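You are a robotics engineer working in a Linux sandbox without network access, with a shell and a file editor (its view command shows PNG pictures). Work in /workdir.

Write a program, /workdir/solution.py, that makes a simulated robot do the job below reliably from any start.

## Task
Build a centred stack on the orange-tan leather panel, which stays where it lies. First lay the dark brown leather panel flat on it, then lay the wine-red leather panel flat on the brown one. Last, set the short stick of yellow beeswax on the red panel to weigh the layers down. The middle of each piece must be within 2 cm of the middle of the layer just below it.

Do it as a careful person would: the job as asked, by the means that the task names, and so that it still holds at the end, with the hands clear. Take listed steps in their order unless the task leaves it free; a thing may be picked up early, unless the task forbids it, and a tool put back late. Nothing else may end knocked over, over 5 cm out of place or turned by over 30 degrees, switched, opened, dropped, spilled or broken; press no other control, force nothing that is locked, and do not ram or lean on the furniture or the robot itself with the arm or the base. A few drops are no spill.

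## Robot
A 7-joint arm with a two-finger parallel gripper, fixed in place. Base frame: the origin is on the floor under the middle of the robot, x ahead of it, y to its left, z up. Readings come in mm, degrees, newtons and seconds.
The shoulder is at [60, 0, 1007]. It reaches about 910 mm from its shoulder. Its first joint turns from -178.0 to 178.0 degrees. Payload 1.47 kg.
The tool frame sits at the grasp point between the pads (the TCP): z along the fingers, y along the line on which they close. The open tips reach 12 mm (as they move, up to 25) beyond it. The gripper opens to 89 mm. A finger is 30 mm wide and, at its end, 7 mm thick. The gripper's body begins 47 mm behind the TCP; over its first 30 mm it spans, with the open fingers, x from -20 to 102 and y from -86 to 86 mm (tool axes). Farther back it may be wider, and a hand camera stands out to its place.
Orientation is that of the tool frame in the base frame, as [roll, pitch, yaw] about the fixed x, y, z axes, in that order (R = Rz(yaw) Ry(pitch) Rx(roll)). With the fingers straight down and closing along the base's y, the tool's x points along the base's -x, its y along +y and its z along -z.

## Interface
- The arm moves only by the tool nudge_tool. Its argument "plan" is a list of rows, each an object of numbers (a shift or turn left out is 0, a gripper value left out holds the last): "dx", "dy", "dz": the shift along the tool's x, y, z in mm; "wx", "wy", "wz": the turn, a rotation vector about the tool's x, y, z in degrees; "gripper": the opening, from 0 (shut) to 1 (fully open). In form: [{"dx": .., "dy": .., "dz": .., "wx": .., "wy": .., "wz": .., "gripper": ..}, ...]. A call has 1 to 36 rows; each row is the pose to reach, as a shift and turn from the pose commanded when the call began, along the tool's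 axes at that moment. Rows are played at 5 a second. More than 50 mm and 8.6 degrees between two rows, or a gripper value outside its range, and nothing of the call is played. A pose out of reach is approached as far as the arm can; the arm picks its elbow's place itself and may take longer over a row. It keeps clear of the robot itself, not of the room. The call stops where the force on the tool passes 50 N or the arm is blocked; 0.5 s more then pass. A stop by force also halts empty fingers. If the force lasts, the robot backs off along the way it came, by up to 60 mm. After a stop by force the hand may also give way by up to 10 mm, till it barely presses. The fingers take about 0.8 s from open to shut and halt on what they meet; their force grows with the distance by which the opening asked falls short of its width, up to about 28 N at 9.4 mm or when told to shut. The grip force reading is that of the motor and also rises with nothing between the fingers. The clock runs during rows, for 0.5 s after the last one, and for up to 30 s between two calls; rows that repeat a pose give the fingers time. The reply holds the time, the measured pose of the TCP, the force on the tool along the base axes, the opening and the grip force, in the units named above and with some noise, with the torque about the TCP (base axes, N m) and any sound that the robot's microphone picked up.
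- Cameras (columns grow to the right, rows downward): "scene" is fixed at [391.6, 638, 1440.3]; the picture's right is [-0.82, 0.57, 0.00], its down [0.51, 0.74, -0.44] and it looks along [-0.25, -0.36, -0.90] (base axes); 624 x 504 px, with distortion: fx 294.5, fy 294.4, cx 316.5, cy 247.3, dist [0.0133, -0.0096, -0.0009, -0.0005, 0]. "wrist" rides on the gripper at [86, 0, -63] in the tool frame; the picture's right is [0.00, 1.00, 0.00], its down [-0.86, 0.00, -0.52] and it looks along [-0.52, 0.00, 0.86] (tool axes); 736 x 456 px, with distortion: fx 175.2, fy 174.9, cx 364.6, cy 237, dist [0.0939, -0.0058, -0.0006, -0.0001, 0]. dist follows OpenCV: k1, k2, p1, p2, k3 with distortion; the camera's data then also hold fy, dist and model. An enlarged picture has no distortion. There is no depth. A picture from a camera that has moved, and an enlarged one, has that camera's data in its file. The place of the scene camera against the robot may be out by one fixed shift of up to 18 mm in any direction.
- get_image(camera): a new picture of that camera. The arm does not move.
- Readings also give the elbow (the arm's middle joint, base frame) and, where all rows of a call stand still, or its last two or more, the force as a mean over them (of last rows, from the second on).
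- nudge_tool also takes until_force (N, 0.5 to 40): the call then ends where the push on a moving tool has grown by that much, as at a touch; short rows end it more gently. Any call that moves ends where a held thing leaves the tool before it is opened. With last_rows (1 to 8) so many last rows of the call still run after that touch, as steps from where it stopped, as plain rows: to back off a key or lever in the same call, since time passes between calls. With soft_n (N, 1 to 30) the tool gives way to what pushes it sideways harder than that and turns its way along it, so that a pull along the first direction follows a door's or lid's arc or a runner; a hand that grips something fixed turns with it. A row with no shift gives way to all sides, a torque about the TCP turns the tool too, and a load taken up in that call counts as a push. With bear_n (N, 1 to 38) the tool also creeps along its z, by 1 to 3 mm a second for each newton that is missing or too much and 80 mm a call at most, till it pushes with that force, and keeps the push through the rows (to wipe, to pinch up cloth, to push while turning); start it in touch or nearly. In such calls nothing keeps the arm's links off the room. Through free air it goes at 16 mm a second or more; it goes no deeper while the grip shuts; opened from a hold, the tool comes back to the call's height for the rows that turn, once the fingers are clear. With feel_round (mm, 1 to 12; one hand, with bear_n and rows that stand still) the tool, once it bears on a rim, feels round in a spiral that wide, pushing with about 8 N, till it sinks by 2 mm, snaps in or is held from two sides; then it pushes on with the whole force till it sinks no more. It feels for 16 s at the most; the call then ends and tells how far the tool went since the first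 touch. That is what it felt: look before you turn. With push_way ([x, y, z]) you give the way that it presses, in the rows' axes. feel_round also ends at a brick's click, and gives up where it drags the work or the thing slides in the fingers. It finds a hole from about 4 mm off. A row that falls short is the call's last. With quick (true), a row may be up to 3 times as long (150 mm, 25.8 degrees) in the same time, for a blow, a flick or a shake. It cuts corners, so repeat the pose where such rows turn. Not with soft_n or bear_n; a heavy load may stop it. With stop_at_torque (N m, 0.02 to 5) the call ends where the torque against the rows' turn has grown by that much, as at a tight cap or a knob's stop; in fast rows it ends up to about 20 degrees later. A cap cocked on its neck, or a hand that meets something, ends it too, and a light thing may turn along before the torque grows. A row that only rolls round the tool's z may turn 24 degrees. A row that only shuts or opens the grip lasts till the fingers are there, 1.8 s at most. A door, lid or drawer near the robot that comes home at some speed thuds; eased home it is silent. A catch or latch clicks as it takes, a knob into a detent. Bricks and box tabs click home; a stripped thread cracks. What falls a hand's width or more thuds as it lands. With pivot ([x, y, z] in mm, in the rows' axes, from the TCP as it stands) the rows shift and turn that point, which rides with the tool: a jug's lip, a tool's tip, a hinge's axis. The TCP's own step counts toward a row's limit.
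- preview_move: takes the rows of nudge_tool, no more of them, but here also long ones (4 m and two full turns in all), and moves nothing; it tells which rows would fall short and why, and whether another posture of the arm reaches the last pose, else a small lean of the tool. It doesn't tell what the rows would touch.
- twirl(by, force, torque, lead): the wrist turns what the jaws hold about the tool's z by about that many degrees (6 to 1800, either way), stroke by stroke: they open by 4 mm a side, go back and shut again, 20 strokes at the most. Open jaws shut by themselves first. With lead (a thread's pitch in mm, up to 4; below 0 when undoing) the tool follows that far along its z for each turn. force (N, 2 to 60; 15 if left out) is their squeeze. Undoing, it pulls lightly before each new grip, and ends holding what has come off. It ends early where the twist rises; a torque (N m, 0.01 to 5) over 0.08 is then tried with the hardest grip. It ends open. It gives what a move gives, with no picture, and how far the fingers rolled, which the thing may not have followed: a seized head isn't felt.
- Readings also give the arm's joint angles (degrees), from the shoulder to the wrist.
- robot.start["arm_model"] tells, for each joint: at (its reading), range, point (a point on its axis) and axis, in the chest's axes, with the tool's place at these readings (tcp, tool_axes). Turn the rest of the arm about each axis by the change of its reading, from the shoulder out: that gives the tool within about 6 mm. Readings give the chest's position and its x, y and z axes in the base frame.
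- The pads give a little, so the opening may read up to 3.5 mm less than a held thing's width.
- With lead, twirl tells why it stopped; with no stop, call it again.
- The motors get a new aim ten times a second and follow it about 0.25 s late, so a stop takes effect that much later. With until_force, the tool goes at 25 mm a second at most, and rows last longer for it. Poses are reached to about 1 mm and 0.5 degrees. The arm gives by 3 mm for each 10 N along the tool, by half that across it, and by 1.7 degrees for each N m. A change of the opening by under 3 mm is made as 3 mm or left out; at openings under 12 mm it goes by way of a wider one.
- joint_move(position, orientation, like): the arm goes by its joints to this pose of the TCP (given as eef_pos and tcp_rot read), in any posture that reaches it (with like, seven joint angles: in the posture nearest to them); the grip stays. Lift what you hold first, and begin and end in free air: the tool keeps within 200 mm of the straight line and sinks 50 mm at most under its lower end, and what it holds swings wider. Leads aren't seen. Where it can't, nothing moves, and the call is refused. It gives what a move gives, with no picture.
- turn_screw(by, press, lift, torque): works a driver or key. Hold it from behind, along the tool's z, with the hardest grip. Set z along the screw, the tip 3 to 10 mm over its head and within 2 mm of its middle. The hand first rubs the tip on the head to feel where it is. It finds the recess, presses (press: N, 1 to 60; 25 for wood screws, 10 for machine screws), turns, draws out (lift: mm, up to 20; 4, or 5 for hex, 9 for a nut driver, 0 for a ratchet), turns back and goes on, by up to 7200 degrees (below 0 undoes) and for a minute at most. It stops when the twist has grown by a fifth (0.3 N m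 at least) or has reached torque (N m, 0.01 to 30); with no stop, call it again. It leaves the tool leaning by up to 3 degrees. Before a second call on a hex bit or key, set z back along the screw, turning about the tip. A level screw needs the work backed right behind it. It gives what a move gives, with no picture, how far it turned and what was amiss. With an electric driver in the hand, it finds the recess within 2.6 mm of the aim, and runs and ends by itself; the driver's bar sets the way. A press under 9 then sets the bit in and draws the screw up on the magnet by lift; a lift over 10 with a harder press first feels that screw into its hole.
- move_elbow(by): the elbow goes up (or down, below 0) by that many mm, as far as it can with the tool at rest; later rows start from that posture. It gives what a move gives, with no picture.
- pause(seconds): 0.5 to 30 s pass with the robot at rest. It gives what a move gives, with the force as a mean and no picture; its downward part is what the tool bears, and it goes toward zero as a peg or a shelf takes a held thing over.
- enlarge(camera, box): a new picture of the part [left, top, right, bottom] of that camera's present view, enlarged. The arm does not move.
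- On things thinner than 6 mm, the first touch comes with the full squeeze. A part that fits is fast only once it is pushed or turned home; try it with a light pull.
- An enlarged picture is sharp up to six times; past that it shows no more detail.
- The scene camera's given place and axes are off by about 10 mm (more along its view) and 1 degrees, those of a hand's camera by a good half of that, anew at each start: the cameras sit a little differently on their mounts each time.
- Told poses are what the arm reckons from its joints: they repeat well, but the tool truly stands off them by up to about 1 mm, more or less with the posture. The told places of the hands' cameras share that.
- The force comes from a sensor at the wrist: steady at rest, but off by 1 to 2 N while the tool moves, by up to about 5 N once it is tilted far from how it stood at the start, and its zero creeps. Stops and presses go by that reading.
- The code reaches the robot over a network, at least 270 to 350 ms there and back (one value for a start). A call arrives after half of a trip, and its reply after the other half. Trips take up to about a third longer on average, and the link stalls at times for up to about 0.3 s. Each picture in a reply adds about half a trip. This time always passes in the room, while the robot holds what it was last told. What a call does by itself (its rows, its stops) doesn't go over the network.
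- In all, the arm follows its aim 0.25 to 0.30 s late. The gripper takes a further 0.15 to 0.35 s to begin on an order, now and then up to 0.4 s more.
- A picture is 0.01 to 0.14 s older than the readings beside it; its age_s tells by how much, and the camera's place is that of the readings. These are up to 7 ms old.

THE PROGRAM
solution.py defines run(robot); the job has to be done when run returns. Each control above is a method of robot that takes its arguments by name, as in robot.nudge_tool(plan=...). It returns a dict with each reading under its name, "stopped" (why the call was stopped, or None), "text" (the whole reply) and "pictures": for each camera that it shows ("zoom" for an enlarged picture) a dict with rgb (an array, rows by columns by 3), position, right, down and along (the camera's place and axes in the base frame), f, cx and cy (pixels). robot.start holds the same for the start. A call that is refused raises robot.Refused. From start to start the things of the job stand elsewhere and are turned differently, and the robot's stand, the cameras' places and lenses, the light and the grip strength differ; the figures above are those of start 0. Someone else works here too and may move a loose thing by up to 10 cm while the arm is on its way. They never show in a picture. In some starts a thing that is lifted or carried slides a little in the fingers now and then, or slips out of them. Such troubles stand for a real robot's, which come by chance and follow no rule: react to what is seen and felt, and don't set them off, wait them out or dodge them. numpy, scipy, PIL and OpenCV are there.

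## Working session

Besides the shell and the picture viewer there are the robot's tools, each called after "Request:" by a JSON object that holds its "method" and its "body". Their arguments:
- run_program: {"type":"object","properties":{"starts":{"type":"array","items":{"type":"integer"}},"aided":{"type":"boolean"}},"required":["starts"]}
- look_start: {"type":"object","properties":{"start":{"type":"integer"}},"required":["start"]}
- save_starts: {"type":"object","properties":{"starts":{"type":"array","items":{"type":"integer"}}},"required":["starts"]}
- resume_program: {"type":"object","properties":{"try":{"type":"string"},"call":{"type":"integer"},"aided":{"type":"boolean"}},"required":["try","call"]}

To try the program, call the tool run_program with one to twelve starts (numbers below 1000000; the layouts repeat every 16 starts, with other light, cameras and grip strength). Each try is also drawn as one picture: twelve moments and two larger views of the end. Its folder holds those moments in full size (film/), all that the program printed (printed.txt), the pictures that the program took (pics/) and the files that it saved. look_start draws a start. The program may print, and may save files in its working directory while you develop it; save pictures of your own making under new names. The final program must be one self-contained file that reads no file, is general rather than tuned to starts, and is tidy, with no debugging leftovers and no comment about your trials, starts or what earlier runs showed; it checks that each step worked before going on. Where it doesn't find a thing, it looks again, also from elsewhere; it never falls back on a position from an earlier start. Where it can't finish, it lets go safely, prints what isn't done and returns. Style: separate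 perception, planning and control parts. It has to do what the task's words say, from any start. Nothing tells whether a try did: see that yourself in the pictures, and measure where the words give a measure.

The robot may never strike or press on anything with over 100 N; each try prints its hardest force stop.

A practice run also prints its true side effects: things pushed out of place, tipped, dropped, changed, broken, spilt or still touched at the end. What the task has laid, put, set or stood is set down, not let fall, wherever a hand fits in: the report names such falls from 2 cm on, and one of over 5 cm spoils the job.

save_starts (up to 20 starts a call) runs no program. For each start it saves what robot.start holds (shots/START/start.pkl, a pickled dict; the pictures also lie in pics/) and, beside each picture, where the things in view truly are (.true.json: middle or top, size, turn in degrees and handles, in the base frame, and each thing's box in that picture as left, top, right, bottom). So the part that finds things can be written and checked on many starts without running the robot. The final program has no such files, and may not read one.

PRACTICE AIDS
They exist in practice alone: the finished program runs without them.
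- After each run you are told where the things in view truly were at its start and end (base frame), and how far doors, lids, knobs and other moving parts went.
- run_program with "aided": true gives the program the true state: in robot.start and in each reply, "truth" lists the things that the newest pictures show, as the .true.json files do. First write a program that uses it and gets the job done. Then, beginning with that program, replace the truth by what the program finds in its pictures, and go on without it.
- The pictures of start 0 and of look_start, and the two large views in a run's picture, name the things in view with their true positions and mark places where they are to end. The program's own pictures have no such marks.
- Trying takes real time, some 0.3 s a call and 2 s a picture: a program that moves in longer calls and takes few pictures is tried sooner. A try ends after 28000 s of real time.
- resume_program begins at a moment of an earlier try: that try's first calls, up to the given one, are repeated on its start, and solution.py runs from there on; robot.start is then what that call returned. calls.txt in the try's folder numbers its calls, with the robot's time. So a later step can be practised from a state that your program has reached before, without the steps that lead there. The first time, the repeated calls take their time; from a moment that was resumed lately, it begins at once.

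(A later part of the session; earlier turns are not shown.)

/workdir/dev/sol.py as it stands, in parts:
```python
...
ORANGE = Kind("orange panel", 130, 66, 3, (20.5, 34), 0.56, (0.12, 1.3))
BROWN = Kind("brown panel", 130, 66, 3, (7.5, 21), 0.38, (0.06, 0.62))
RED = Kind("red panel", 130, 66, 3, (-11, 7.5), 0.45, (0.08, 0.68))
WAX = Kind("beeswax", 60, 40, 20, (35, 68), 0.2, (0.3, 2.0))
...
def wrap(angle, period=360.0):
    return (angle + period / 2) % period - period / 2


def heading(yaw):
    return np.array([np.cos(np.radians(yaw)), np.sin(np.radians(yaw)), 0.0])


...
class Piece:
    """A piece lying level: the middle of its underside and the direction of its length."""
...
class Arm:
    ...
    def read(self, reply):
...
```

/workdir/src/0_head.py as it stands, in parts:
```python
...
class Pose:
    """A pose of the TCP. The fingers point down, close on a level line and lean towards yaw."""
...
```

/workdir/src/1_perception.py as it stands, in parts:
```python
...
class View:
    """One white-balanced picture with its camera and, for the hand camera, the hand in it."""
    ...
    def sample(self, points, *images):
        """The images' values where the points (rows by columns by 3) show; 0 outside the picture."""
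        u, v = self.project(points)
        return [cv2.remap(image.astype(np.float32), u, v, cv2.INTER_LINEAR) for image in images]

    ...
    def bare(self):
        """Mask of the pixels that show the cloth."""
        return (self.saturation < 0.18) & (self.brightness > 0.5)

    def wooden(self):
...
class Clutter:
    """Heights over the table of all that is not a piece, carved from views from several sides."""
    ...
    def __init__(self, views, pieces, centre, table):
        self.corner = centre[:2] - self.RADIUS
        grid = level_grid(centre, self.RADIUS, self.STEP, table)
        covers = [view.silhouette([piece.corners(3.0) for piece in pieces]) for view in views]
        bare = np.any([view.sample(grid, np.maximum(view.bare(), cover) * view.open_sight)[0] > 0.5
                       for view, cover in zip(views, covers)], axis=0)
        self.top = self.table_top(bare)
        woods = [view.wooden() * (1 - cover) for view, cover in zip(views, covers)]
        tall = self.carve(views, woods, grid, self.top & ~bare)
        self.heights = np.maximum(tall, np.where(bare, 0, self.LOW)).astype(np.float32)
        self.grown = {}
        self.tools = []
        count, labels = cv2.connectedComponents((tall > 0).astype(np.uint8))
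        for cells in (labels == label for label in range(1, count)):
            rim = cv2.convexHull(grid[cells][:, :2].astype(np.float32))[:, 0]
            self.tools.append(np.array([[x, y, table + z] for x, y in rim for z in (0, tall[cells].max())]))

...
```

```bash
cd /workdir; ls runs | tail -3; head -70 runs/010_start0/log.txt | cut -c1-260; echo; cat runs/0*_start3/log.txt | cut -c1-250
```

```text
008_start2
010_start0
010_start3
> survey
  look 0 q [35, 22, 1, 91, 0, 62, 0] ('s', 496, 363, 761, 176) ('s', 607, 440, 761, -106) ('s', 669, 235, 761, -175) ('b', 382, 441, 770, -8)
  look 1 q [35, 18, 4, 96, 4, 64, -72] ('s', 496, 363, 761, 176) ('s', 607, 440, 761, -106) ('s', 669, 235, 761, -175) ('b', 382, 441, 770, -8)
  look 2 q [-13, 7, 19, 115, 31, 57, -96] ('s', 496, 363, 761, 176) ('s', 607, 440, 761, -106) ('s', 669, 235, 761, -175) ('b', 382, 441, 770, -8)
  look 3 q [33, -11, 2, 142, 1, 21, 0] ('s', 496, 363, 761, 176) ('s', 607, 440, 761, -106) ('s', 669, 235, 761, -175) ('b', 382, 441, 770, -8)
  look 4 q [77, 7, -11, 115, -32, 57, 97] ('s', 496, 363, 761, 176) ('s', 607, 440, 761, -106) ('s', 669, 235, 761, -175) ('b', 382, 441, 770, -8)
  look 5 q [34, 18, -2, 96, -4, 64, 73] ('s', 496, 363, 761, 176) ('s', 607, 440, 761, -106) ('s', 669, 235, 761, -175) ('b', 382, 441, 770, -8)
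  > map_table [view,view,view,view]
  < map_table None t=19.2 tips=[542.0, 296.8, 939.7] w=88.9 
  > feel_for_table
    > touch_down P(509,164,745,20,0)
    < touch_down True t=34.5 tips=[509.1, 163.8, 771.0] w=19.5 
  < feel_for_table None t=36.5 tips=[508.7, 163.6, 896.3] w=19.5 
  > map_table [view,view,view,view]
  < map_table None t=36.5 tips=[508.7, 163.6, 896.3] w=19.5 
< survey None t=36.5 tips=[508.7, 163.6, 896.3] w=19.5 ora(608.1,442.6,771.0,164) bro(495.5,363.3,771.0,87) red(672.9,233.4,771.0,95) bee(378.5,441.7,771.0,172) False 
> approach bro ora
  look 6 q [38, 25, 2, 102, -1, 52, -46] ('s', 496, 363, 761, 176) ('s', 607, 440, 761, -106) ('s', 669, 235, 761, -175) ('b', 382, 441, 770, -8)
< approach G(t0 s66 a0.0 b0 o76 l0) t=48.6 tips=[496.0, 362.7, 836.7] w=76.4 ora(608.1,442.6,771.0,164) bro(498.0,363.7,771.0,86) red(672.9,233.4,771.0,95) bee(378.5,441.7,771.0,172) False 
> pick bro G(t0 s66 a0.0 b0 o76 l0)
  look 7 q [38, 31, 2, 104, -2, 45, -45] ('s', 496, 363, 761, 176) ('s', 607, 440, 761, -106) ('s', 669, 235, 761, -175) ('b', 382, 441, 770, -8)
  > grasp bro(498.0,363.7,771.0,86) G(t0 s66 a0.0 b0 o76 l0) P(498,364,788,86,0)
    > touch_down P(498,364,786,86,0)
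    < touch_down False t=56.7 tips=[498.8, 364.1, 770.3] w=76.4 
  < grasp False t=61.0 tips=[497.8, 364.0, 772.6] w=75.9 
< pick False t=62.8 tips=[498.2, 363.4, 895.1] w=75.9 
> approach bro ora
  look 8 q [35, 23, 4, 106, -2, 51, -46] ('s', 496, 363, 761, 176) ('s', 607, 440, 761, -106) ('s', 669, 235, 761, -175) ('b', 382, 441, 770, -8)
< approach G(t0 s66 a-20.0 b0 o76 l0) t=65.5 tips=[496.7, 343.3, 835.4] w=75.9 ora(608.1,442.6,771.0,164) bro(497.9,364.2,771.0,86) red(672.9,233.4,771.0,95) bee(378.5,441.7,771.0,172) False 
> pick bro G(t0 s66 a-20.0 b0 o76 l0)
  look 9 q [37, 29, 1, 108, -1, 44, -47] ('s', 496, 363, 761, 176) ('s', 607, 440, 761, -106) ('s', 669, 235, 761, -175) ('b', 382, 441, 770, -8)
  > grasp bro(497.9,364.2,771.0,86) G(t0 s66 a-20.0 b0 o76 l0) P(496,344,788,86,0)
    > touch_down P(496,344,786,86,0)
    < touch_down False t=73.8 tips=[496.9, 345.1, 769.0] w=75.9 
  < grasp False t=77.5 tips=[496.8, 345.1, 771.5] w=75.9 
< pick False t=79.4 tips=[496.6, 343.8, 895.9] w=75.9 
> approach bro ora
  look 10 q [40, 28, 2, 98, -1, 54, -45] ('s', 496, 363, 761, 176) ('s', 607, 440, 761, -106) ('s', 669, 235, 761, -175) ('b', 382, 441, 770, -8)
< approach G(t0 s66 a20.0 b0 o76 l0) t=82.1 tips=[498.7, 383.8, 835.9] w=75.9 ora(608.1,442.6,771.0,164) bro(498.1,363.8,771.0,86) red(672.9,233.4,771.0,95) bee(378.5,441.7,771.0,172) False 
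> pick bro G(t0 s66 a20.0 b0 o76 l0)
  look 11 q [40, 33, 2, 100, -1, 46, -44] ('s', 496, 363, 761, 176) ('s', 607, 440, 761, -106) ('s', 669, 235, 761, -175) ('b', 382, 441, 770, -8)
  > grasp bro(498.1,363.8,771.0,86) G(t0 s66 a20.0 b0 o76 l0) P(500,384,788,86,0)
    > touch_down P(500,384,786,86,0)
    < touch_down False t=90.1 tips=[499.9, 383.5, 769.3] w=75.9 
  < grasp False t=93.8 tips=[499.7, 383.7, 771.1] w=75.9 
< pick False t=95.7 tips=[500.0, 383.2, 895.7] w=75.9 
> approach bro ora
  > slide_clear bro
    look 12 q [40, 30, 0, 104, 0, 46, 0] ('s', 496, 363, 761, 176) ('s', 607, 440, 761, -106) ('s', 669, 235, 761, -175) ('b', 382, 441, 770, -8)
    > touch_down P(498,364,796,40,0)
    < touch_down False t=105.8 tips=[498.4, 364.1, 770.7] w=19.5 
    > inspect bro
      look 13 q [39, 21, 1, 97, 0, 62, 0] ('s', 496, 363, 761, 176) ('s', 607, 440, 761, -106) ('s', 669, 235, 761, -175) ('b', 382, 441, 770, -8)
    < inspect None t=107.7 tips=[498.2, 363.6, 896.4] w=19.5 ora(608.1,442.6,771.0,164) bro(499.0,364.2,771.0,86) red(672.9,233.4,771.0,95) bee(378.5,441.7,771.0,172) False 
  < slide_clear None t=107.7 tips=[498.2, 363.6, 896.4] w=19.5 
< approach None t=107.7 tips=[498.2, 363.6, 896.4] w=19.5 ora(608.1,442.6,771.0,164) bro(499.0,364.2,771.0,86) red(672.9,233.4,771.0,95) bee(378.5,441.7,771.0,172) False 
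> approach bro ora
  look 14 q [39, 26, 1, 102, -1, 52, -46] ('s', 496, 363, 761, 176) ('s', 607, 440, 761, -106) ('s', 669, 235, 761, -175) ('b', 382, 441, 770, -8)
< approach G(t0 s66 a0.0 b0 o76 l0) t=112.4 tips=[498.9, 364.2, 835.3] w=76.4 ora(608.1,442.6,771.0,164) bro(497.6,363.6,771.0,86) red(672.9,233.4,771.0,95) bee(378.5,441.7,771.0,172) False 
> pick bro G(t0 s66 a0.0 b0 o76 l0)
  look 15 q [38, 31, 2, 104, -1, 45, -46] ('s', 496, 363, 761, 176) ('s', 607, 440, 761, -106) ('s', 669, 235, 761, -175) ('b', 382, 441, 770, -8)
  > grasp bro(497.6,363.6,771.0,86) G(t0 s66 a0.0 b0 o76 l0) P(498,364,788,86,0)
    > touch_down P(498,364,786,86,0)
    < touch_down False t=120.5 tips=[497.7, 363.4, 769.8] w=76.4 
  < grasp False t=125.3 tips=[497.7, 363.5, 772.4] w=76.4 
< pick False t=127.2 tips=[497.2, 364.3, 895.6] w=76.4 
> approach bro ora
  look 16 q [36, 23, 3, 106, -2, 51, -47] ('s', 496, 363, 761, 176) ('s', 607, 440, 761, -106) ('s', 669, 235, 761, -175) ('b', 382, 441, 770, -8)
< approach G(t0 s66 a-20.0 b0 o76 l0) t=129.7 tips=[496.3, 343.2, 835.9] w=76.4 ora(608.1,442.6,771.0,164) bro(497.9,364.2,771.0,86) red(672.9,233.4,771.0,95) bee(378.5,441.7,771.0,172) False 
> pick bro G(t0 s66 a-20.0 b0 o76 l0)

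> survey
  look 0 q [68, 4, 15, 117, -1, 55, 1] ('s', 112, 485, 761, -139) ('s', 214, 571, 761, -11) ('s', 267, 325, 761, -130) ('b', -5, 445, 770, -174)
  look 1 q [67, 0, 19, 120, 5, 59, -73] ('s', 112, 485, 761, -139) ('s', 214, 571, 761, -11) ('s', 267, 325, 761, -130) ('b', -5, 445, 770, -174)
  look 2 q [47, -10, -2, 133, 34, 57, -100] ('s', 112, 485, 761, -139) ('s', 214, 571, 761, -11) ('s', 267, 325, 761, -130) ('b', -5, 445, 770, -174)
  look 3 q [79, -11, 3, 142, 0, 21, 0] ('s', 112, 485, 761, -139) ('s', 214, 571, 761, -11) ('s', 267, 325, 761, -130) ('b', -5, 445, 770, -174)
  REFUSED joint_move it found no way there; nothing moved
  look 4 q [139, -10, -18, 133, -37, 59, 102] ('s', 112, 485, 761, -139) ('s', 214, 571, 761, -11) ('s', 267, 325, 761, -130) ('b', -5, 445, 770, -174)
  look 5 q [86, 0, -8, 120, -6, 58, 74] ('s', 112, 485, 761, -139) ('s', 214, 571, 761, -11) ('s', 267, 325, 761, -130) ('b', -5, 445, 770, -174)
  > map_table [view,view,view,view]
  < map_table None t=20.5 tips=[160.9, 457.2, 939.7] w=88.7 
  > feel_for_table
    > touch_down P(314,545,745,65,0)
    < touch_down True t=39.2 tips=[313.4, 545.0, 759.9] w=20.1 
  < feel_for_table None t=41.2 tips=[312.9, 545.0, 885.3] w=20.1 
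  > map_table [view,view,view,view]
  < map_table None t=41.2 tips=[312.9, 545.0, 885.3] w=20.1 
< survey None t=41.2 tips=[312.9, 545.0, 885.3] w=20.1 ora(213.9,571.2,759.9,79) bro(110.7,485.1,759.9,131) red(266.7,324.5,759.9,140) bee(-6.1,443.9,759.9,6) False 
> approach bro ora
  look 6 q [80, 13, 4, 122, -1, 44, -46] ('s', 112, 485, 761, -139) ('s', 214, 571, 761, -11) ('s', 267, 325, 761, -130) ('b', -5, 445, 770, -174)
< approach G(t0 s66 a0.0 b0 o76 l0) t=53.0 tips=[110.6, 485.3, 824.8] w=75.6 ora(213.9,571.2,759.9,79) bro(111.1,485.5,759.9,131) red(266.7,324.5,759.9,140) bee(-6.1,443.9,759.9,6) False 
> pick bro G(t0 s66 a0.0 b0 o76 l0)
  look 7 q [80, 20, 4, 124, -3, 36, -45] ('s', 112, 485, 761, -139) ('s', 214, 571, 761, -11) ('s', 267, 325, 761, -130) ('b', -5, 445, 770, -174)
  > grasp bro(111.1,485.5,759.9,131) G(t0 s66 a0.0 b0 o76 l0) P(111,486,777,131,0)
    > touch_down P(111,486,775,131,0)
    < touch_down True t=62.5 tips=[111.4, 485.5, 760.0] w=75.6 
  < grasp True t=64.4 tips=[111.5, 486.0, 760.2] w=66.0 
< pick True t=64.4 tips=[111.5, 486.0, 760.2] w=66.0 
> deliver ora
  > sight_target ora
    > carry_to P(203,517,783,79,0) 30
      NOTE nudge_tool stopped in row 6: the held thing left the tool; the commanded pose is now the measured one [80.2, 19.9, -0.9, 119.5, 0.8, 40.5, -29.2]
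    < carry_to False t=66.6 tips=[152.6, 498.6, 786.6] w=54.9 
  < sight_target False t=66.6 tips=[152.6, 498.6, 786.6] w=54.9 ora(213.9,571.2,759.9,79) red(266.7,324.5,759.9,140) bee(-6.1,443.9,759.9,6) bro(152.6,498.6,759.9,108) False 
< deliver False t=66.6 tips=[152.6, 498.6, 786.6] w=54.9 
> inspect bro
  look 8 q [79, 10, 0, 114, 0, 55, -29] ('s', 132, 491, 761, -151) ('s', 214, 571, 761, -11) ('s', 267, 325, 761, -130) ('b', -5, 445, 770, -174)
< inspect None t=68.2 tips=[152.2, 497.6, 885.0] w=54.9 ora(213.9,571.2,759.9,79) red(266.7,324.5,759.9,140) bee(-6.1,443.9,759.9,6) bro(131.6,491.8,759.9,119) False 
> approach bro ora
  look 9 q [78, 13, 3, 122, -1, 44, -37] ('s', 132, 491, 761, -151) ('s', 214, 571, 761, -11) ('s', 267, 325, 761, -130) ('b', -5, 445, 770, -174)
< approach G(t0 s66 a-10.0 b0 o74 l0) t=71.9 tips=[136.6, 483.4, 825.4] w=74.1 ora(213.9,571.2,759.9,79) red(266.7,324.5,759.9,140) bee(-6.1,443.9,759.9,6) bro(131.9,492.1,759.9,119) False 
> pick bro G(t0 s66 a-10.0 b0 o74 l0)
  look 10 q [78, 20, 3, 124, -2, 37, -37] ('s', 132, 491, 761, -151) ('s', 214, 571, 761, -11) ('s', 267, 325, 761, -130) ('b', -5, 445, 770, -174)
  > grasp bro(131.9,492.1,759.9,119) G(t0 s66 a-10.0 b0 o74 l0) P(137,483,777,119,0)
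    > touch_down P(137,483,776,119,0)
    < touch_down True t=81.4 tips=[136.9, 483.9, 762.1] w=74.1 
  < grasp False t=85.9 tips=[136.8, 482.5, 763.8] w=73.5 
< pick False t=87.8 tips=[136.6, 482.8, 884.9] w=73.5 
> approach bro ora
  look 11 q [79, 16, 4, 119, 2, 42, -38] ('s', 140, 494, 761, -150) ('s', 212, 570, 761, -10) ('s', 267, 325, 761, -130) ('b', -5, 445, 770, -174)
  look 12 q [75, 12, 4, 125, -1, 44, -41] ('s', 140, 494, 761, -150) ('s', 212, 570, 761, -10) ('s', 267, 325, 761, -130) ('b', -5, 445, 770, -174)
< approach G(t0 s66 a-30.0 b0 o76 l0) t=95.5 tips=[154.0, 469.2, 825.4] w=76.9 ora(213.9,571.2,759.9,79) red(266.7,324.5,759.9,140) bee(-6.1,443.9,759.9,6) bro(139.6,495.0,759.9,120) False 
> pick bro G(t0 s66 a-30.0 b0 o76 l0)
  look 13 q [74, 18, 4, 127, -2, 35, -40] ('s', 140, 494, 761, -150) ('s', 212, 570, 761, -10) ('s', 267, 325, 761, -130) ('b', -5, 445, 770, -174)
  > grasp bro(139.6,495.0,759.9,120) G(t0 s66 a-30.0 b0 o76 l0) P(155,469,777,120,0)
    > touch_down P(155,469,775,120,0)
    < touch_down False t=103.1 tips=[154.1, 468.9, 760.1] w=76.9 
  < grasp True t=106.0 tips=[154.6, 469.3, 760.1] w=66.0 
< pick True t=106.0 tips=[154.6, 469.3, 760.1] w=66.0 
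> deliver ora
  > sight_target ora
    > carry_to P(192,458,783,79,0) 30
    < carry_to True t=108.8 tips=[192.2, 458.2, 788.7] w=66.0 
    look 14 q [79, 15, -5, 126, 2, 38, -6] ('s', 197, 486, 790, 169) ('s', 212, 570, 761, -10) ('s', 267, 325, 761, -130) ('b', -5, 445, 770, -174)
    > carry_to P(193,461,783,79,0) 30
    < carry_to True t=111.5 tips=[192.0, 460.6, 789.9] w=66.0 
    look 15 q [78, 16, -4, 126, 2, 38, -6] ('s', 197, 490, 792, 169) ('s', 212, 570, 761, -10) ('s', 267, 325, 761, -130) ('b', -5, 445, 770, -174)
    > carry_to P(190,445,783,79,0) 90
    < carry_to True t=114.8 tips=[190.1, 445.8, 850.2] w=66.0 
    look 16 q [78, 6, -4, 126, 1, 47, -6] ('s', 196, 474, 848, 169, 4) ('s', 212, 570, 761, -10) ('s', 267, 325, 761, -130) ('b', -5, 445, 770, -174)
    > carry_to P(86,541,783,79,0) 110
    < carry_to True t=118.4 tips=[84.8, 540.9, 869.7] w=66.0 
    look 17 q [85, 18, 3, 107, -1, 55, 9] ('s', 90, 569, 868, 169, 3) ('s', 212, 570, 761, -10) ('s', 267, 325, 761, -130) ('b', -5, 445, 770, -174)
  < sight_target True t=118.4 tips=[84.8, 540.9, 869.7] w=66.0 ora(212.8,569.9,759.9,80) red(266.7,324.5,759.9,140) bee(-6.1,443.9,759.9,6) False G(t0 s66 a-26.9 b0.0 o76 l0)
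  > carry_to P(208,543,783,80,0) 30.0
  < carry_to True t=122.6 tips=[208.4, 543.1, 789.7] w=66.0 
  > hover bro(212.8,569.9,762.9,80) ora
    look 18 q [75, 31, 0, 105, 1, 44, -5] ('s', 213, 572, 772, 169, 3) ('s', 212, 570, 761, -10) ('s', 267, 325, 761, -130) ('b', -5, 445, 770, -174)
  < hover P(208,544,783,79,-0) t=124.3 tips=[208.2, 543.9, 773.4] w=66.0 G(t0 s66 a-27.0 b0.0 o76 l0)
  > touch_down P(208,544,772,79,-0)
    NOTE nudge_tool stopped in row 5: the held thing left the tool; the commanded pose is now the measured one [74.9, 31.2, -0.3, 105.6, 0.8, 43.2, -5.1]
  < touch_down True t=128.1 tips=[208.3, 544.3, 765.5] w=54.9 
< deliver False t=128.1 tips=[208.3, 544.3, 765.5] w=54.9 
> inspect bro
  look 19 q [75, 21, 0, 100, -1, 59, -4] ('s', 210, 575, 764, 167) ('s', 212, 570, 761, -10) ('s', 267, 325, 761, -130) ('b', -5, 445, 770, -174)
< inspect None t=129.8 tips=[207.3, 543.6, 884.7] w=54.9 ora(212.8,569.9,759.9,80) red(266.7,324.5,759.9,140) bee(-6.1,443.9,759.9,6) bro(209.9,574.8,762.9,77) False 
> approach red bro
  look 20 q [36, -4, 15, 144, 31, 44, -112] ('s', 210, 575, 764, 167) ('s', 212, 570, 761, -10) ('s', 267, 325, 761, -130) ('b', -5, 445, 770, -174)
< approach G(t0 s66 a10.0 b0 o74 l20) t=135.4 tips=[258.6, 331.8, 829.5] w=74.1 ora(212.8,569.9,759.9,80) red(267.3,324.9,759.9,140) bee(-6.1,443.9,759.9,6) bro(209.9,574.8,762.9,77) False 
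> pick red G(t0 s66 a10.0 b0 o74 l20)
  look 21 q [37, 5, 16, 145, 35, 34, -117] ('s', 210, 575, 764, 167) ('s', 212, 570, 761, -10) ('s', 267, 325, 761, -130) ('b', -5, 445, 770, -174)
  > grasp red(267.3,324.9,759.9,140) G(t0 s66 a10.0 b0 o74 l20) P(255,335,781,140,20)
    > touch_down P(255,335,779,140,20)
    < touch_down True t=144.8 tips=[260.0, 332.2, 760.8] w=74.1 
  < grasp True t=146.7 tips=[260.0, 332.3, 760.8] w=66.0 
< pick True t=146.7 tips=[260.0, 332.3, 760.8] w=66.0 
> deliver bro
  > sight_target bro
    > carry_to P(201,536,789,77,20) 30
      NOTE nudge_tool stopped in row 12: the held thing left the tool; the commanded pose is now the measured one [78.2, 19.8, -2.8, 127.6, 4.8, 12.9, -5.6]
    < carry_to False t=150.2 tips=[202.0, 530.0, 786.8] w=54.9 
  < sight_target False t=150.2 tips=[202.0, 530.0, 786.8] w=54.9 ora(212.8,569.9,759.9,80) bee(-6.1,443.9,759.9,6) bro(209.9,574.8,762.9,77) red(199.5,519.4,765.9,77) False 
< deliver False t=150.2 tips=[202.0, 530.0, 786.8] w=54.9 
> inspect red
  look 22 q [78, 8, -3, 124, 3, 28, -4] ('s', 210, 575, 764, 167) ('s', 212, 570, 761, -10) ('s', 201, 493, 766, 179, 4) ('b', -5, 445, 770, -174)
< inspect None t=151.9 tips=[201.6, 529.7, 885.0] w=54.9 ora(212.8,569.9,759.9,80) bee(-6.1,443.9,759.9,6) bro(210.2,574.4,762.9,77) red(200.7,494.5,759.9,89) False 
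> approach red bro
  look 23 q [72, 16, 2, 119, -1, 46, -14] ('s', 210, 575, 764, 167) ('s', 212, 570, 761, -10) ('s', 201, 493, 766, 179, 4) ('b', -5, 445, 770, -174)
< approach G(t0 s66 a-10.0 b0 o76 l0) t=156.3 tips=[200.5, 484.4, 825.2] w=75.6 ora(212.8,569.9,759.9,80) bee(-6.1,443.9,759.9,6) bro(210.2,574.4,762.9,77) red(200.7,492.4,759.9,88) False 
> pick red G(t0 s66 a-10.0 b0 o76 l0)
  look 24 q [71, 22, 2, 121, -1, 37, -13] ('s', 210, 575, 764, 167) ('s', 212, 570, 761, -10) ('s', 201, 493, 766, 179, 4) ('b', -5, 445, 770, -174)
  > grasp red(200.7,492.4,759.9,88) G(t0 s66 a-10.0 b0 o76 l0) P(200,482,777,88,0)
    > touch_down P(200,482,775,88,0)
    < touch_down True t=165.7 tips=[200.9, 483.1, 760.1] w=76.0 
  < grasp True t=167.5 tips=[200.1, 482.6, 760.2] w=66.0 
< pick True t=167.5 tips=[200.1, 482.6, 760.2] w=66.0 
> deliver bro
  > sight_target bro
    > carry_to P(193,501,786,77,0) 30
    < carry_to True t=169.5 tips=[192.8, 502.3, 789.1] w=66.0 
    look 25 q [74, 22, 2, 116, -1, 42, -1] ('s', 210, 575, 764, 167) ('s', 212, 570, 761, -10) ('s', 195, 511, 794, 167, 4) ('b', -5, 445, 770, -174)
    > carry_to P(194,506,786,77,0) 30
    < carry_to True t=172.1 tips=[194.9, 505.4, 790.1] w=66.0 
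    look 26 q [74, 22, 2, 116, -1, 42, -1] ('s', 210, 575, 764, 167) ('s', 212, 570, 761, -10) ('s', 197, 514, 796, 167, 4) ('b', -5, 445, 770, -174)
    > carry_to P(191,491,786,77,0) 90
    < carry_to True t=175.1 tips=[191.0, 489.9, 849.4] w=66.0 
    look 27 q [73, 14, 3, 117, -1, 49, -2] ('s', 210, 575, 764, 167) ('s', 212, 570, 761, -10) ('s', 193, 500, 855, 168, 4) ('b', -5, 445, 770, -174)
    > carry_to P(89,584,786,77,0) 110
    < carry_to True t=178.8 tips=[89.3, 584.6, 870.4] w=66.0 
    look 28 q [81, 26, 7, 95, -4, 59, 12] ('s', 210, 575, 764, 167) ('s', 212, 570, 761, -10) ('s', 91, 594, 877, 168, 4) ('b', -5, 445, 770, -174)
  < sight_target True t=178.8 tips=[89.3, 584.6, 870.4] w=66.0 ora(212.8,569.9,759.9,80) bee(-6.1,443.9,759.9,6) bro(209.1,574.2,762.9,77) False G(t0 s66 a-7.0 b0.0 o76 l0)
  > carry_to P(208,567,786,77,0) 30.0
  < carry_to True t=183.0 tips=[206.9, 567.5, 789.8] w=66.0 
  > hover red(209.1,574.2,765.9,77) bro
    look 29 q [72, 34, 4, 99, -3, 47, 0] ('s', 210, 575, 764, 167) ('s', 212, 570, 761, -10) ('s', 210, 577, 781, 168, 4) ('b', -5, 445, 770, -174)
  < hover P(207,567,786,77,0) t=184.7 tips=[207.4, 567.0, 775.6] w=66.0 G(t0 s66 a-8.5 b0.0 o76 l0)
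  > touch_down P(207,567,772,77,0)
  < touch_down True t=188.9 tips=[207.9, 566.8, 765.9] w=66.0 
< deliver True t=190.6 tips=[207.7, 566.1, 768.6] w=75.3 
> inspect red
  look 30 q [71, 26, 6, 94, -3, 61, 0] ('s', 210, 575, 764, 167) ('s', 212, 570, 761, -10) ('s', 210, 577, 767, 167) ('b', -5, 445, 770, -174)
< inspect None t=192.3 tips=[208.1, 567.6, 884.1] w=75.3 ora(212.8,569.9,759.9,80) bee(-6.1,443.9,759.9,6) bro(209.1,574.2,762.9,77) red(209.3,576.8,765.9,77) False 
> approach bee red
  look 31 q [91, 6, 9, 130, -12, 45, 103] ('s', 210, 575, 764, 167) ('s', 212, 570, 761, -10) ('s', 210, 577, 767, 167) ('b', -5, 445, 770, -174)
< approach G(t0 s40 a0.0 b0.0 o62 l8) t=197.9 tips=[-6.2, 444.8, 829.3] w=62.0 ora(212.8,569.9,759.9,80) bee(-7.2,444.4,759.9,7) bro(209.1,574.2,762.9,77) red(209.3,576.8,765.9,77) False 
> pick bee G(t0 s40 a0.0 b0.0 o62 l8)
  look 32 q [91, 11, 9, 132, -16, 39, 106] ('s', 210, 575, 764, 167) ('s', 212, 570, 761, -10) ('s', 210, 577, 767, 167) ('b', -5, 445, 770, -174)
  > grasp bee(-7.2,444.4,759.9,7) G(t0 s40 a0.0 b0.0 o62 l8) P(3,446,786,7,8)
  < grasp True t=208.1 tips=[-6.6, 444.0, 763.6] w=40.0 
< pick True t=208.1 tips=[-6.6, 444.0, 763.6] w=40.0 
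> deliver red
  > sight_target red
    > carry_to P(199,532,799,77,8) 30
    < carry_to True t=211.9 tips=[196.2, 524.5, 795.6] w=40.0 
    look 33 q [63, 22, 13, 117, -8, 34, 4] ('s', 210, 575, 764, 167) ('s', 212, 570, 761, -10) ('s', 210, 577, 767, 167) ('b', 197, 526, 799, -103, 4)
  < sight_target True t=211.9 tips=[196.2, 524.5, 795.6] w=40.0 ora(212.8,569.9,759.9,80) bro(209.1,574.2,762.9,77) red(209.6,577.1,765.9,77) False G(t0 s40 a0.0 b0.0 o62 l8)
  > carry_to P(212,586,799,77,8) 30.0
  < carry_to True t=214.7 tips=[210.1, 576.3, 793.1] w=40.0 
  > hover bee(209.6,577.1,768.9,77) red
    look 34 q [65, 32, 12, 103, -10, 38, 5] ('s', 210, 575, 764, 167) ('s', 212, 570, 761, -10) ('s', 210, 577, 767, 167) ('b', 210, 579, 787, -103, 4)
  < hover P(212,586,799,77,8) t=216.2 tips=[209.7, 577.1, 783.0] w=40.0 G(t0 s40 a0.0 b0.0 o62 l8)
  > touch_down P(212,586,782,77,8)
  < touch_down True t=220.2 tips=[209.8, 577.5, 776.6] w=40.0 
< deliver True t=222.0 tips=[209.2, 576.8, 777.8] w=49.3 
> inspect bee
  look 35 q [63, 24, 14, 98, -7, 51, 3] ('s', 210, 575, 764, 167) ('s', 212, 570, 761, -10) ('s', 210, 577, 767, 167) ('b', 210, 579, 779, -103)
< inspect None t=223.8 tips=[209.0, 576.3, 885.1] w=49.3 ora(212.8,569.9,759.9,80) bro(209.1,574.2,762.9,77) red(209.2,577.3,765.9,77) bee(209.5,577.2,768.9,76) False 
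```

```bash
cd /workdir; cat > dev/lib.py <<'E'
import pickle,sys,time,glob,re
exec(open('/workdir/src/0_head.py').read()+open('/workdir/src/1_perception.py').read()+open('/workdir/src/2_planning.py').read())
def load(run): return pickle.load(open(f'/workdir/runs/{run}/views.pkl','rb'))
def mk(v,m=None): return View(v['pic'],Pose(*v['pose']),v['w'],v['mount'] if m is None else m)
def sheet(ims,n,name='a'):
    while len(ims)%n: ims.append(ims[0]*0)
    cv2.imwrite(f'/workdir/pics/{name}.png',np.vstack([np.hstack(ims[i:i+n]) for i in range(0,len(ims),n)]))
def bgr(v): return v['pic']['rgb'][:,:,::-1].copy()
def hmap(h): return cv2.applyColorMap(np.clip(np.sqrt(h/70)*255,0,255).astype('u1'),cv2.COLORMAP_JET)[::-1]
E
python3 - <<'E'
exec(open('dev/lib.py').read())
V,H=load('010_start0')
ims=[bgr(V[i]) for i in (0,2,3)]
m=np.zeros_like(ims[0]); m[:441,:441]=hmap(H); ims.append(m)
sheet(ims,2)
E
```

```text
(no output)
```

View /workdir/pics/a.png

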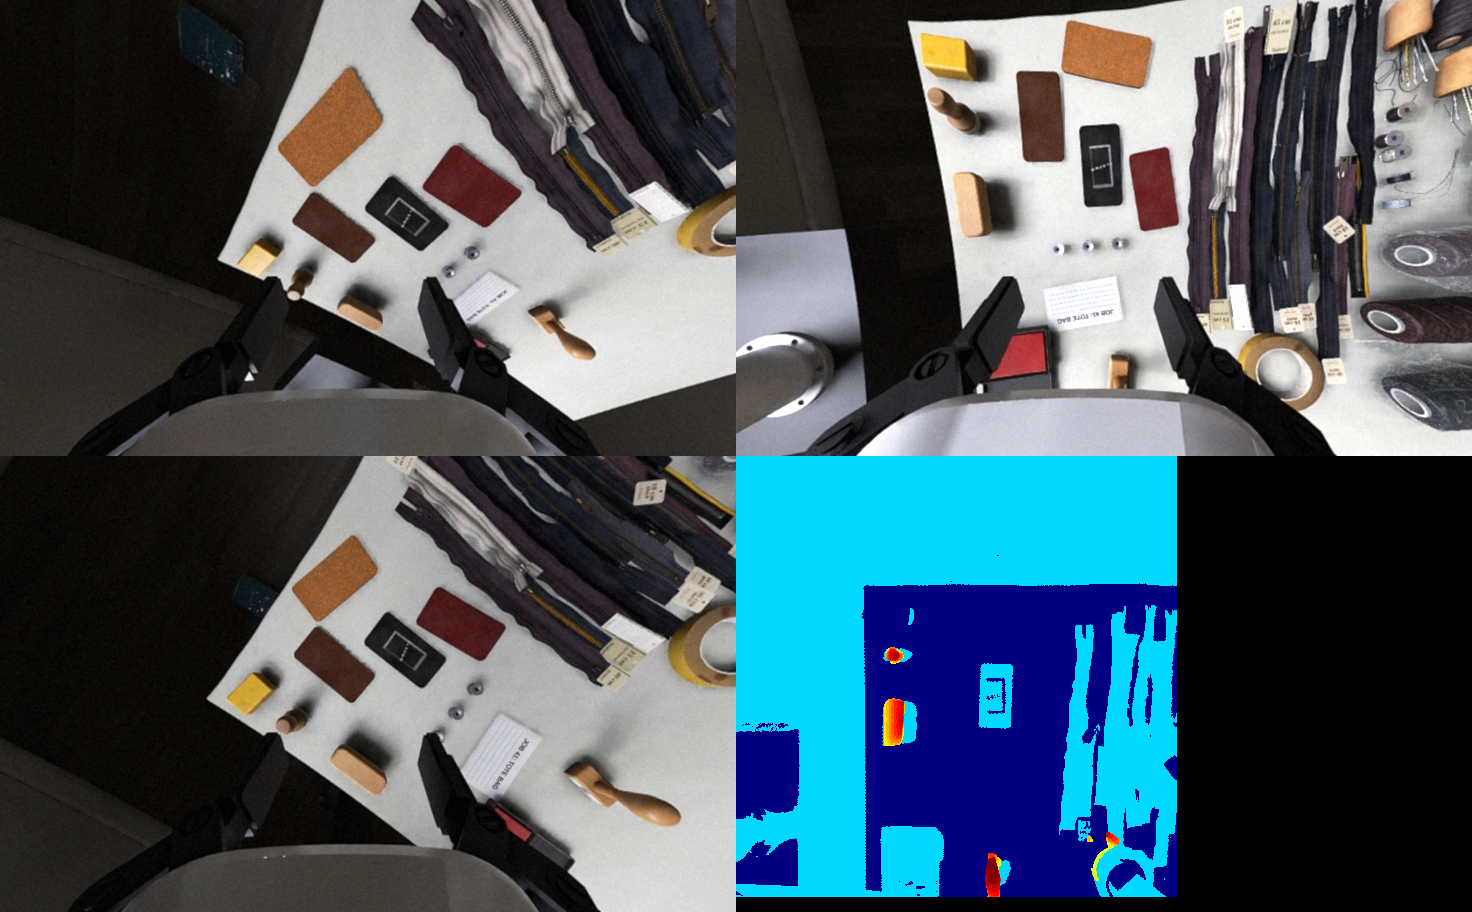

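```bash
cd /workdir; python3 - <<'E'
exec(open('dev/lib.py').read())
V,H=load('010_start3')
ims=[bgr(V[i])[:400,130:610] for i in (10,14,16,18,25,33)]
sheet(ims,3)
E
```

```text
(no output)
```

View /workdir/pics/a.png

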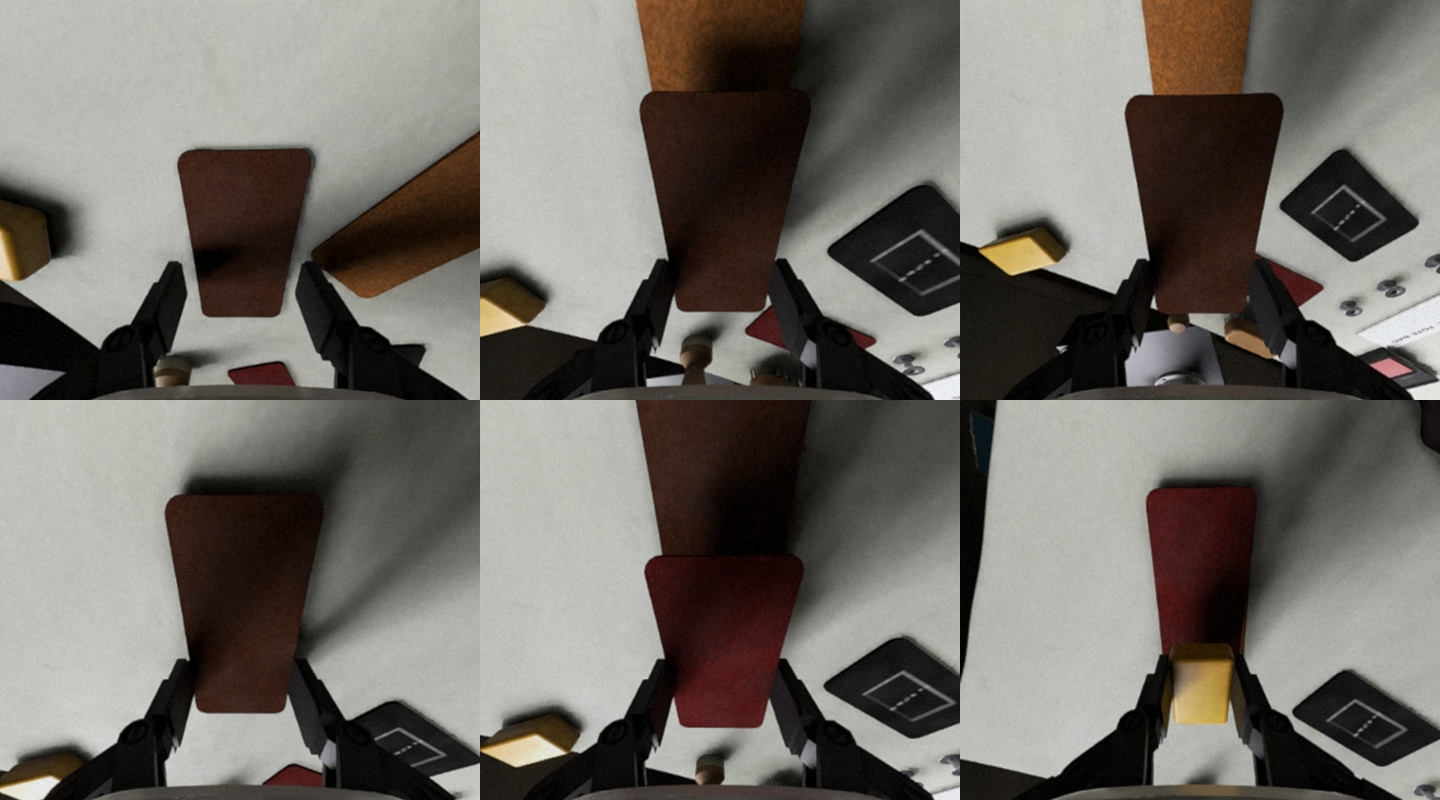

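```bash
cd /workdir; python3 - <<'E'
import re
p='src/1_perception.py'; s=open(p).read()
s=s.replace('''        """Mask of the pixels that show the cloth."""
        return (self.saturation < 0.18) & (self.brightness > 0.5)
''','''        """Mask of the pixels that show the cloth, which is light, grey and even."""
        light, window = cv2.GaussianBlur(self.brightness, (0, 0), 0.8), np.ones((5, 5), np.uint8)
        grey = (self.saturation < 0.18) & (self.brightness > 0.45)
        even = cv2.erode(light, window) > 0.84 * cv2.dilate(light, window)
        core = cv2.morphologyEx((grey & even).astype(np.uint8), cv2.MORPH_OPEN, window)
        return grey & (cv2.dilate(core, np.ones((9, 9), np.uint8)) > 0)
''')
s=s.replace('''        bare = np.any([view.sample(grid, np.maximum(view.bare(), cover) * view.open_sight)[0] > 0.5
                       for view, cover in zip(views, covers)], axis=0)
''','''        bare_in, seen_in = np.sum([view.sample(grid, np.maximum(view.bare(), cover) * view.open_sight, view.open_sight)
                                   for view, cover in zip(views, covers)], axis=0)
        bare = bare_in > np.maximum(0.3 * seen_in, 0.5)
''')
open(p,'w').write(s)
E
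cat >> dev/lib.py <<'E'
def truth(v):
    pan=[t for t in v['truth'] if 'panel' in t['name']]; T={}
    if len(pan)>=3 and abs(pan[2]['yaw']+137)>.5 and pan[2]['yaw']!=178:
        for k,t in zip((BROWN,ORANGE,RED),pan): T[k]=Piece(k,np.array([*t['centre'][:2],t['foot_top_z'][0]]),t['yaw']+90)
    for t in v['truth']:
        if 'wax' in t['name']: T[WAX]=Piece(WAX,np.array([*t['centre'][:2],t['foot_top_z'][0]]),t['yaw'])
    return T
def err(p,t): 
    d=p.base-t.base; return '%5.1f %5.1f %5.1f'%(d@heading(t.yaw),d@heading(t.yaw+90),wrap(p.yaw-t.yaw,180))
E
cat > dev/t3.py <<'E'
exec(open('dev/lib.py').read())
ims=[]
for r in sys.argv[1:]:
    V,H=load(r); m=V[7]['mount']; T=truth(V[0]); b=np.array([p.base for p in T.values()]); cen=(b.min(0)+b.max(0))/2
    t0=time.time(); C=Clutter([mk(v,m) for v in V[:6]],list(T.values()),cen,760.); print(time.time()-t0)
    ims.append(cv2.resize(hmap(C.heights),None,fx=1.6,fy=1.6,interpolation=cv2.INTER_NEAREST))
sheet(ims,2)
E
python3 dev/t3.py 010_start0 010_start3
```

```text
1.5505335330963135
0.9903445243835449
```

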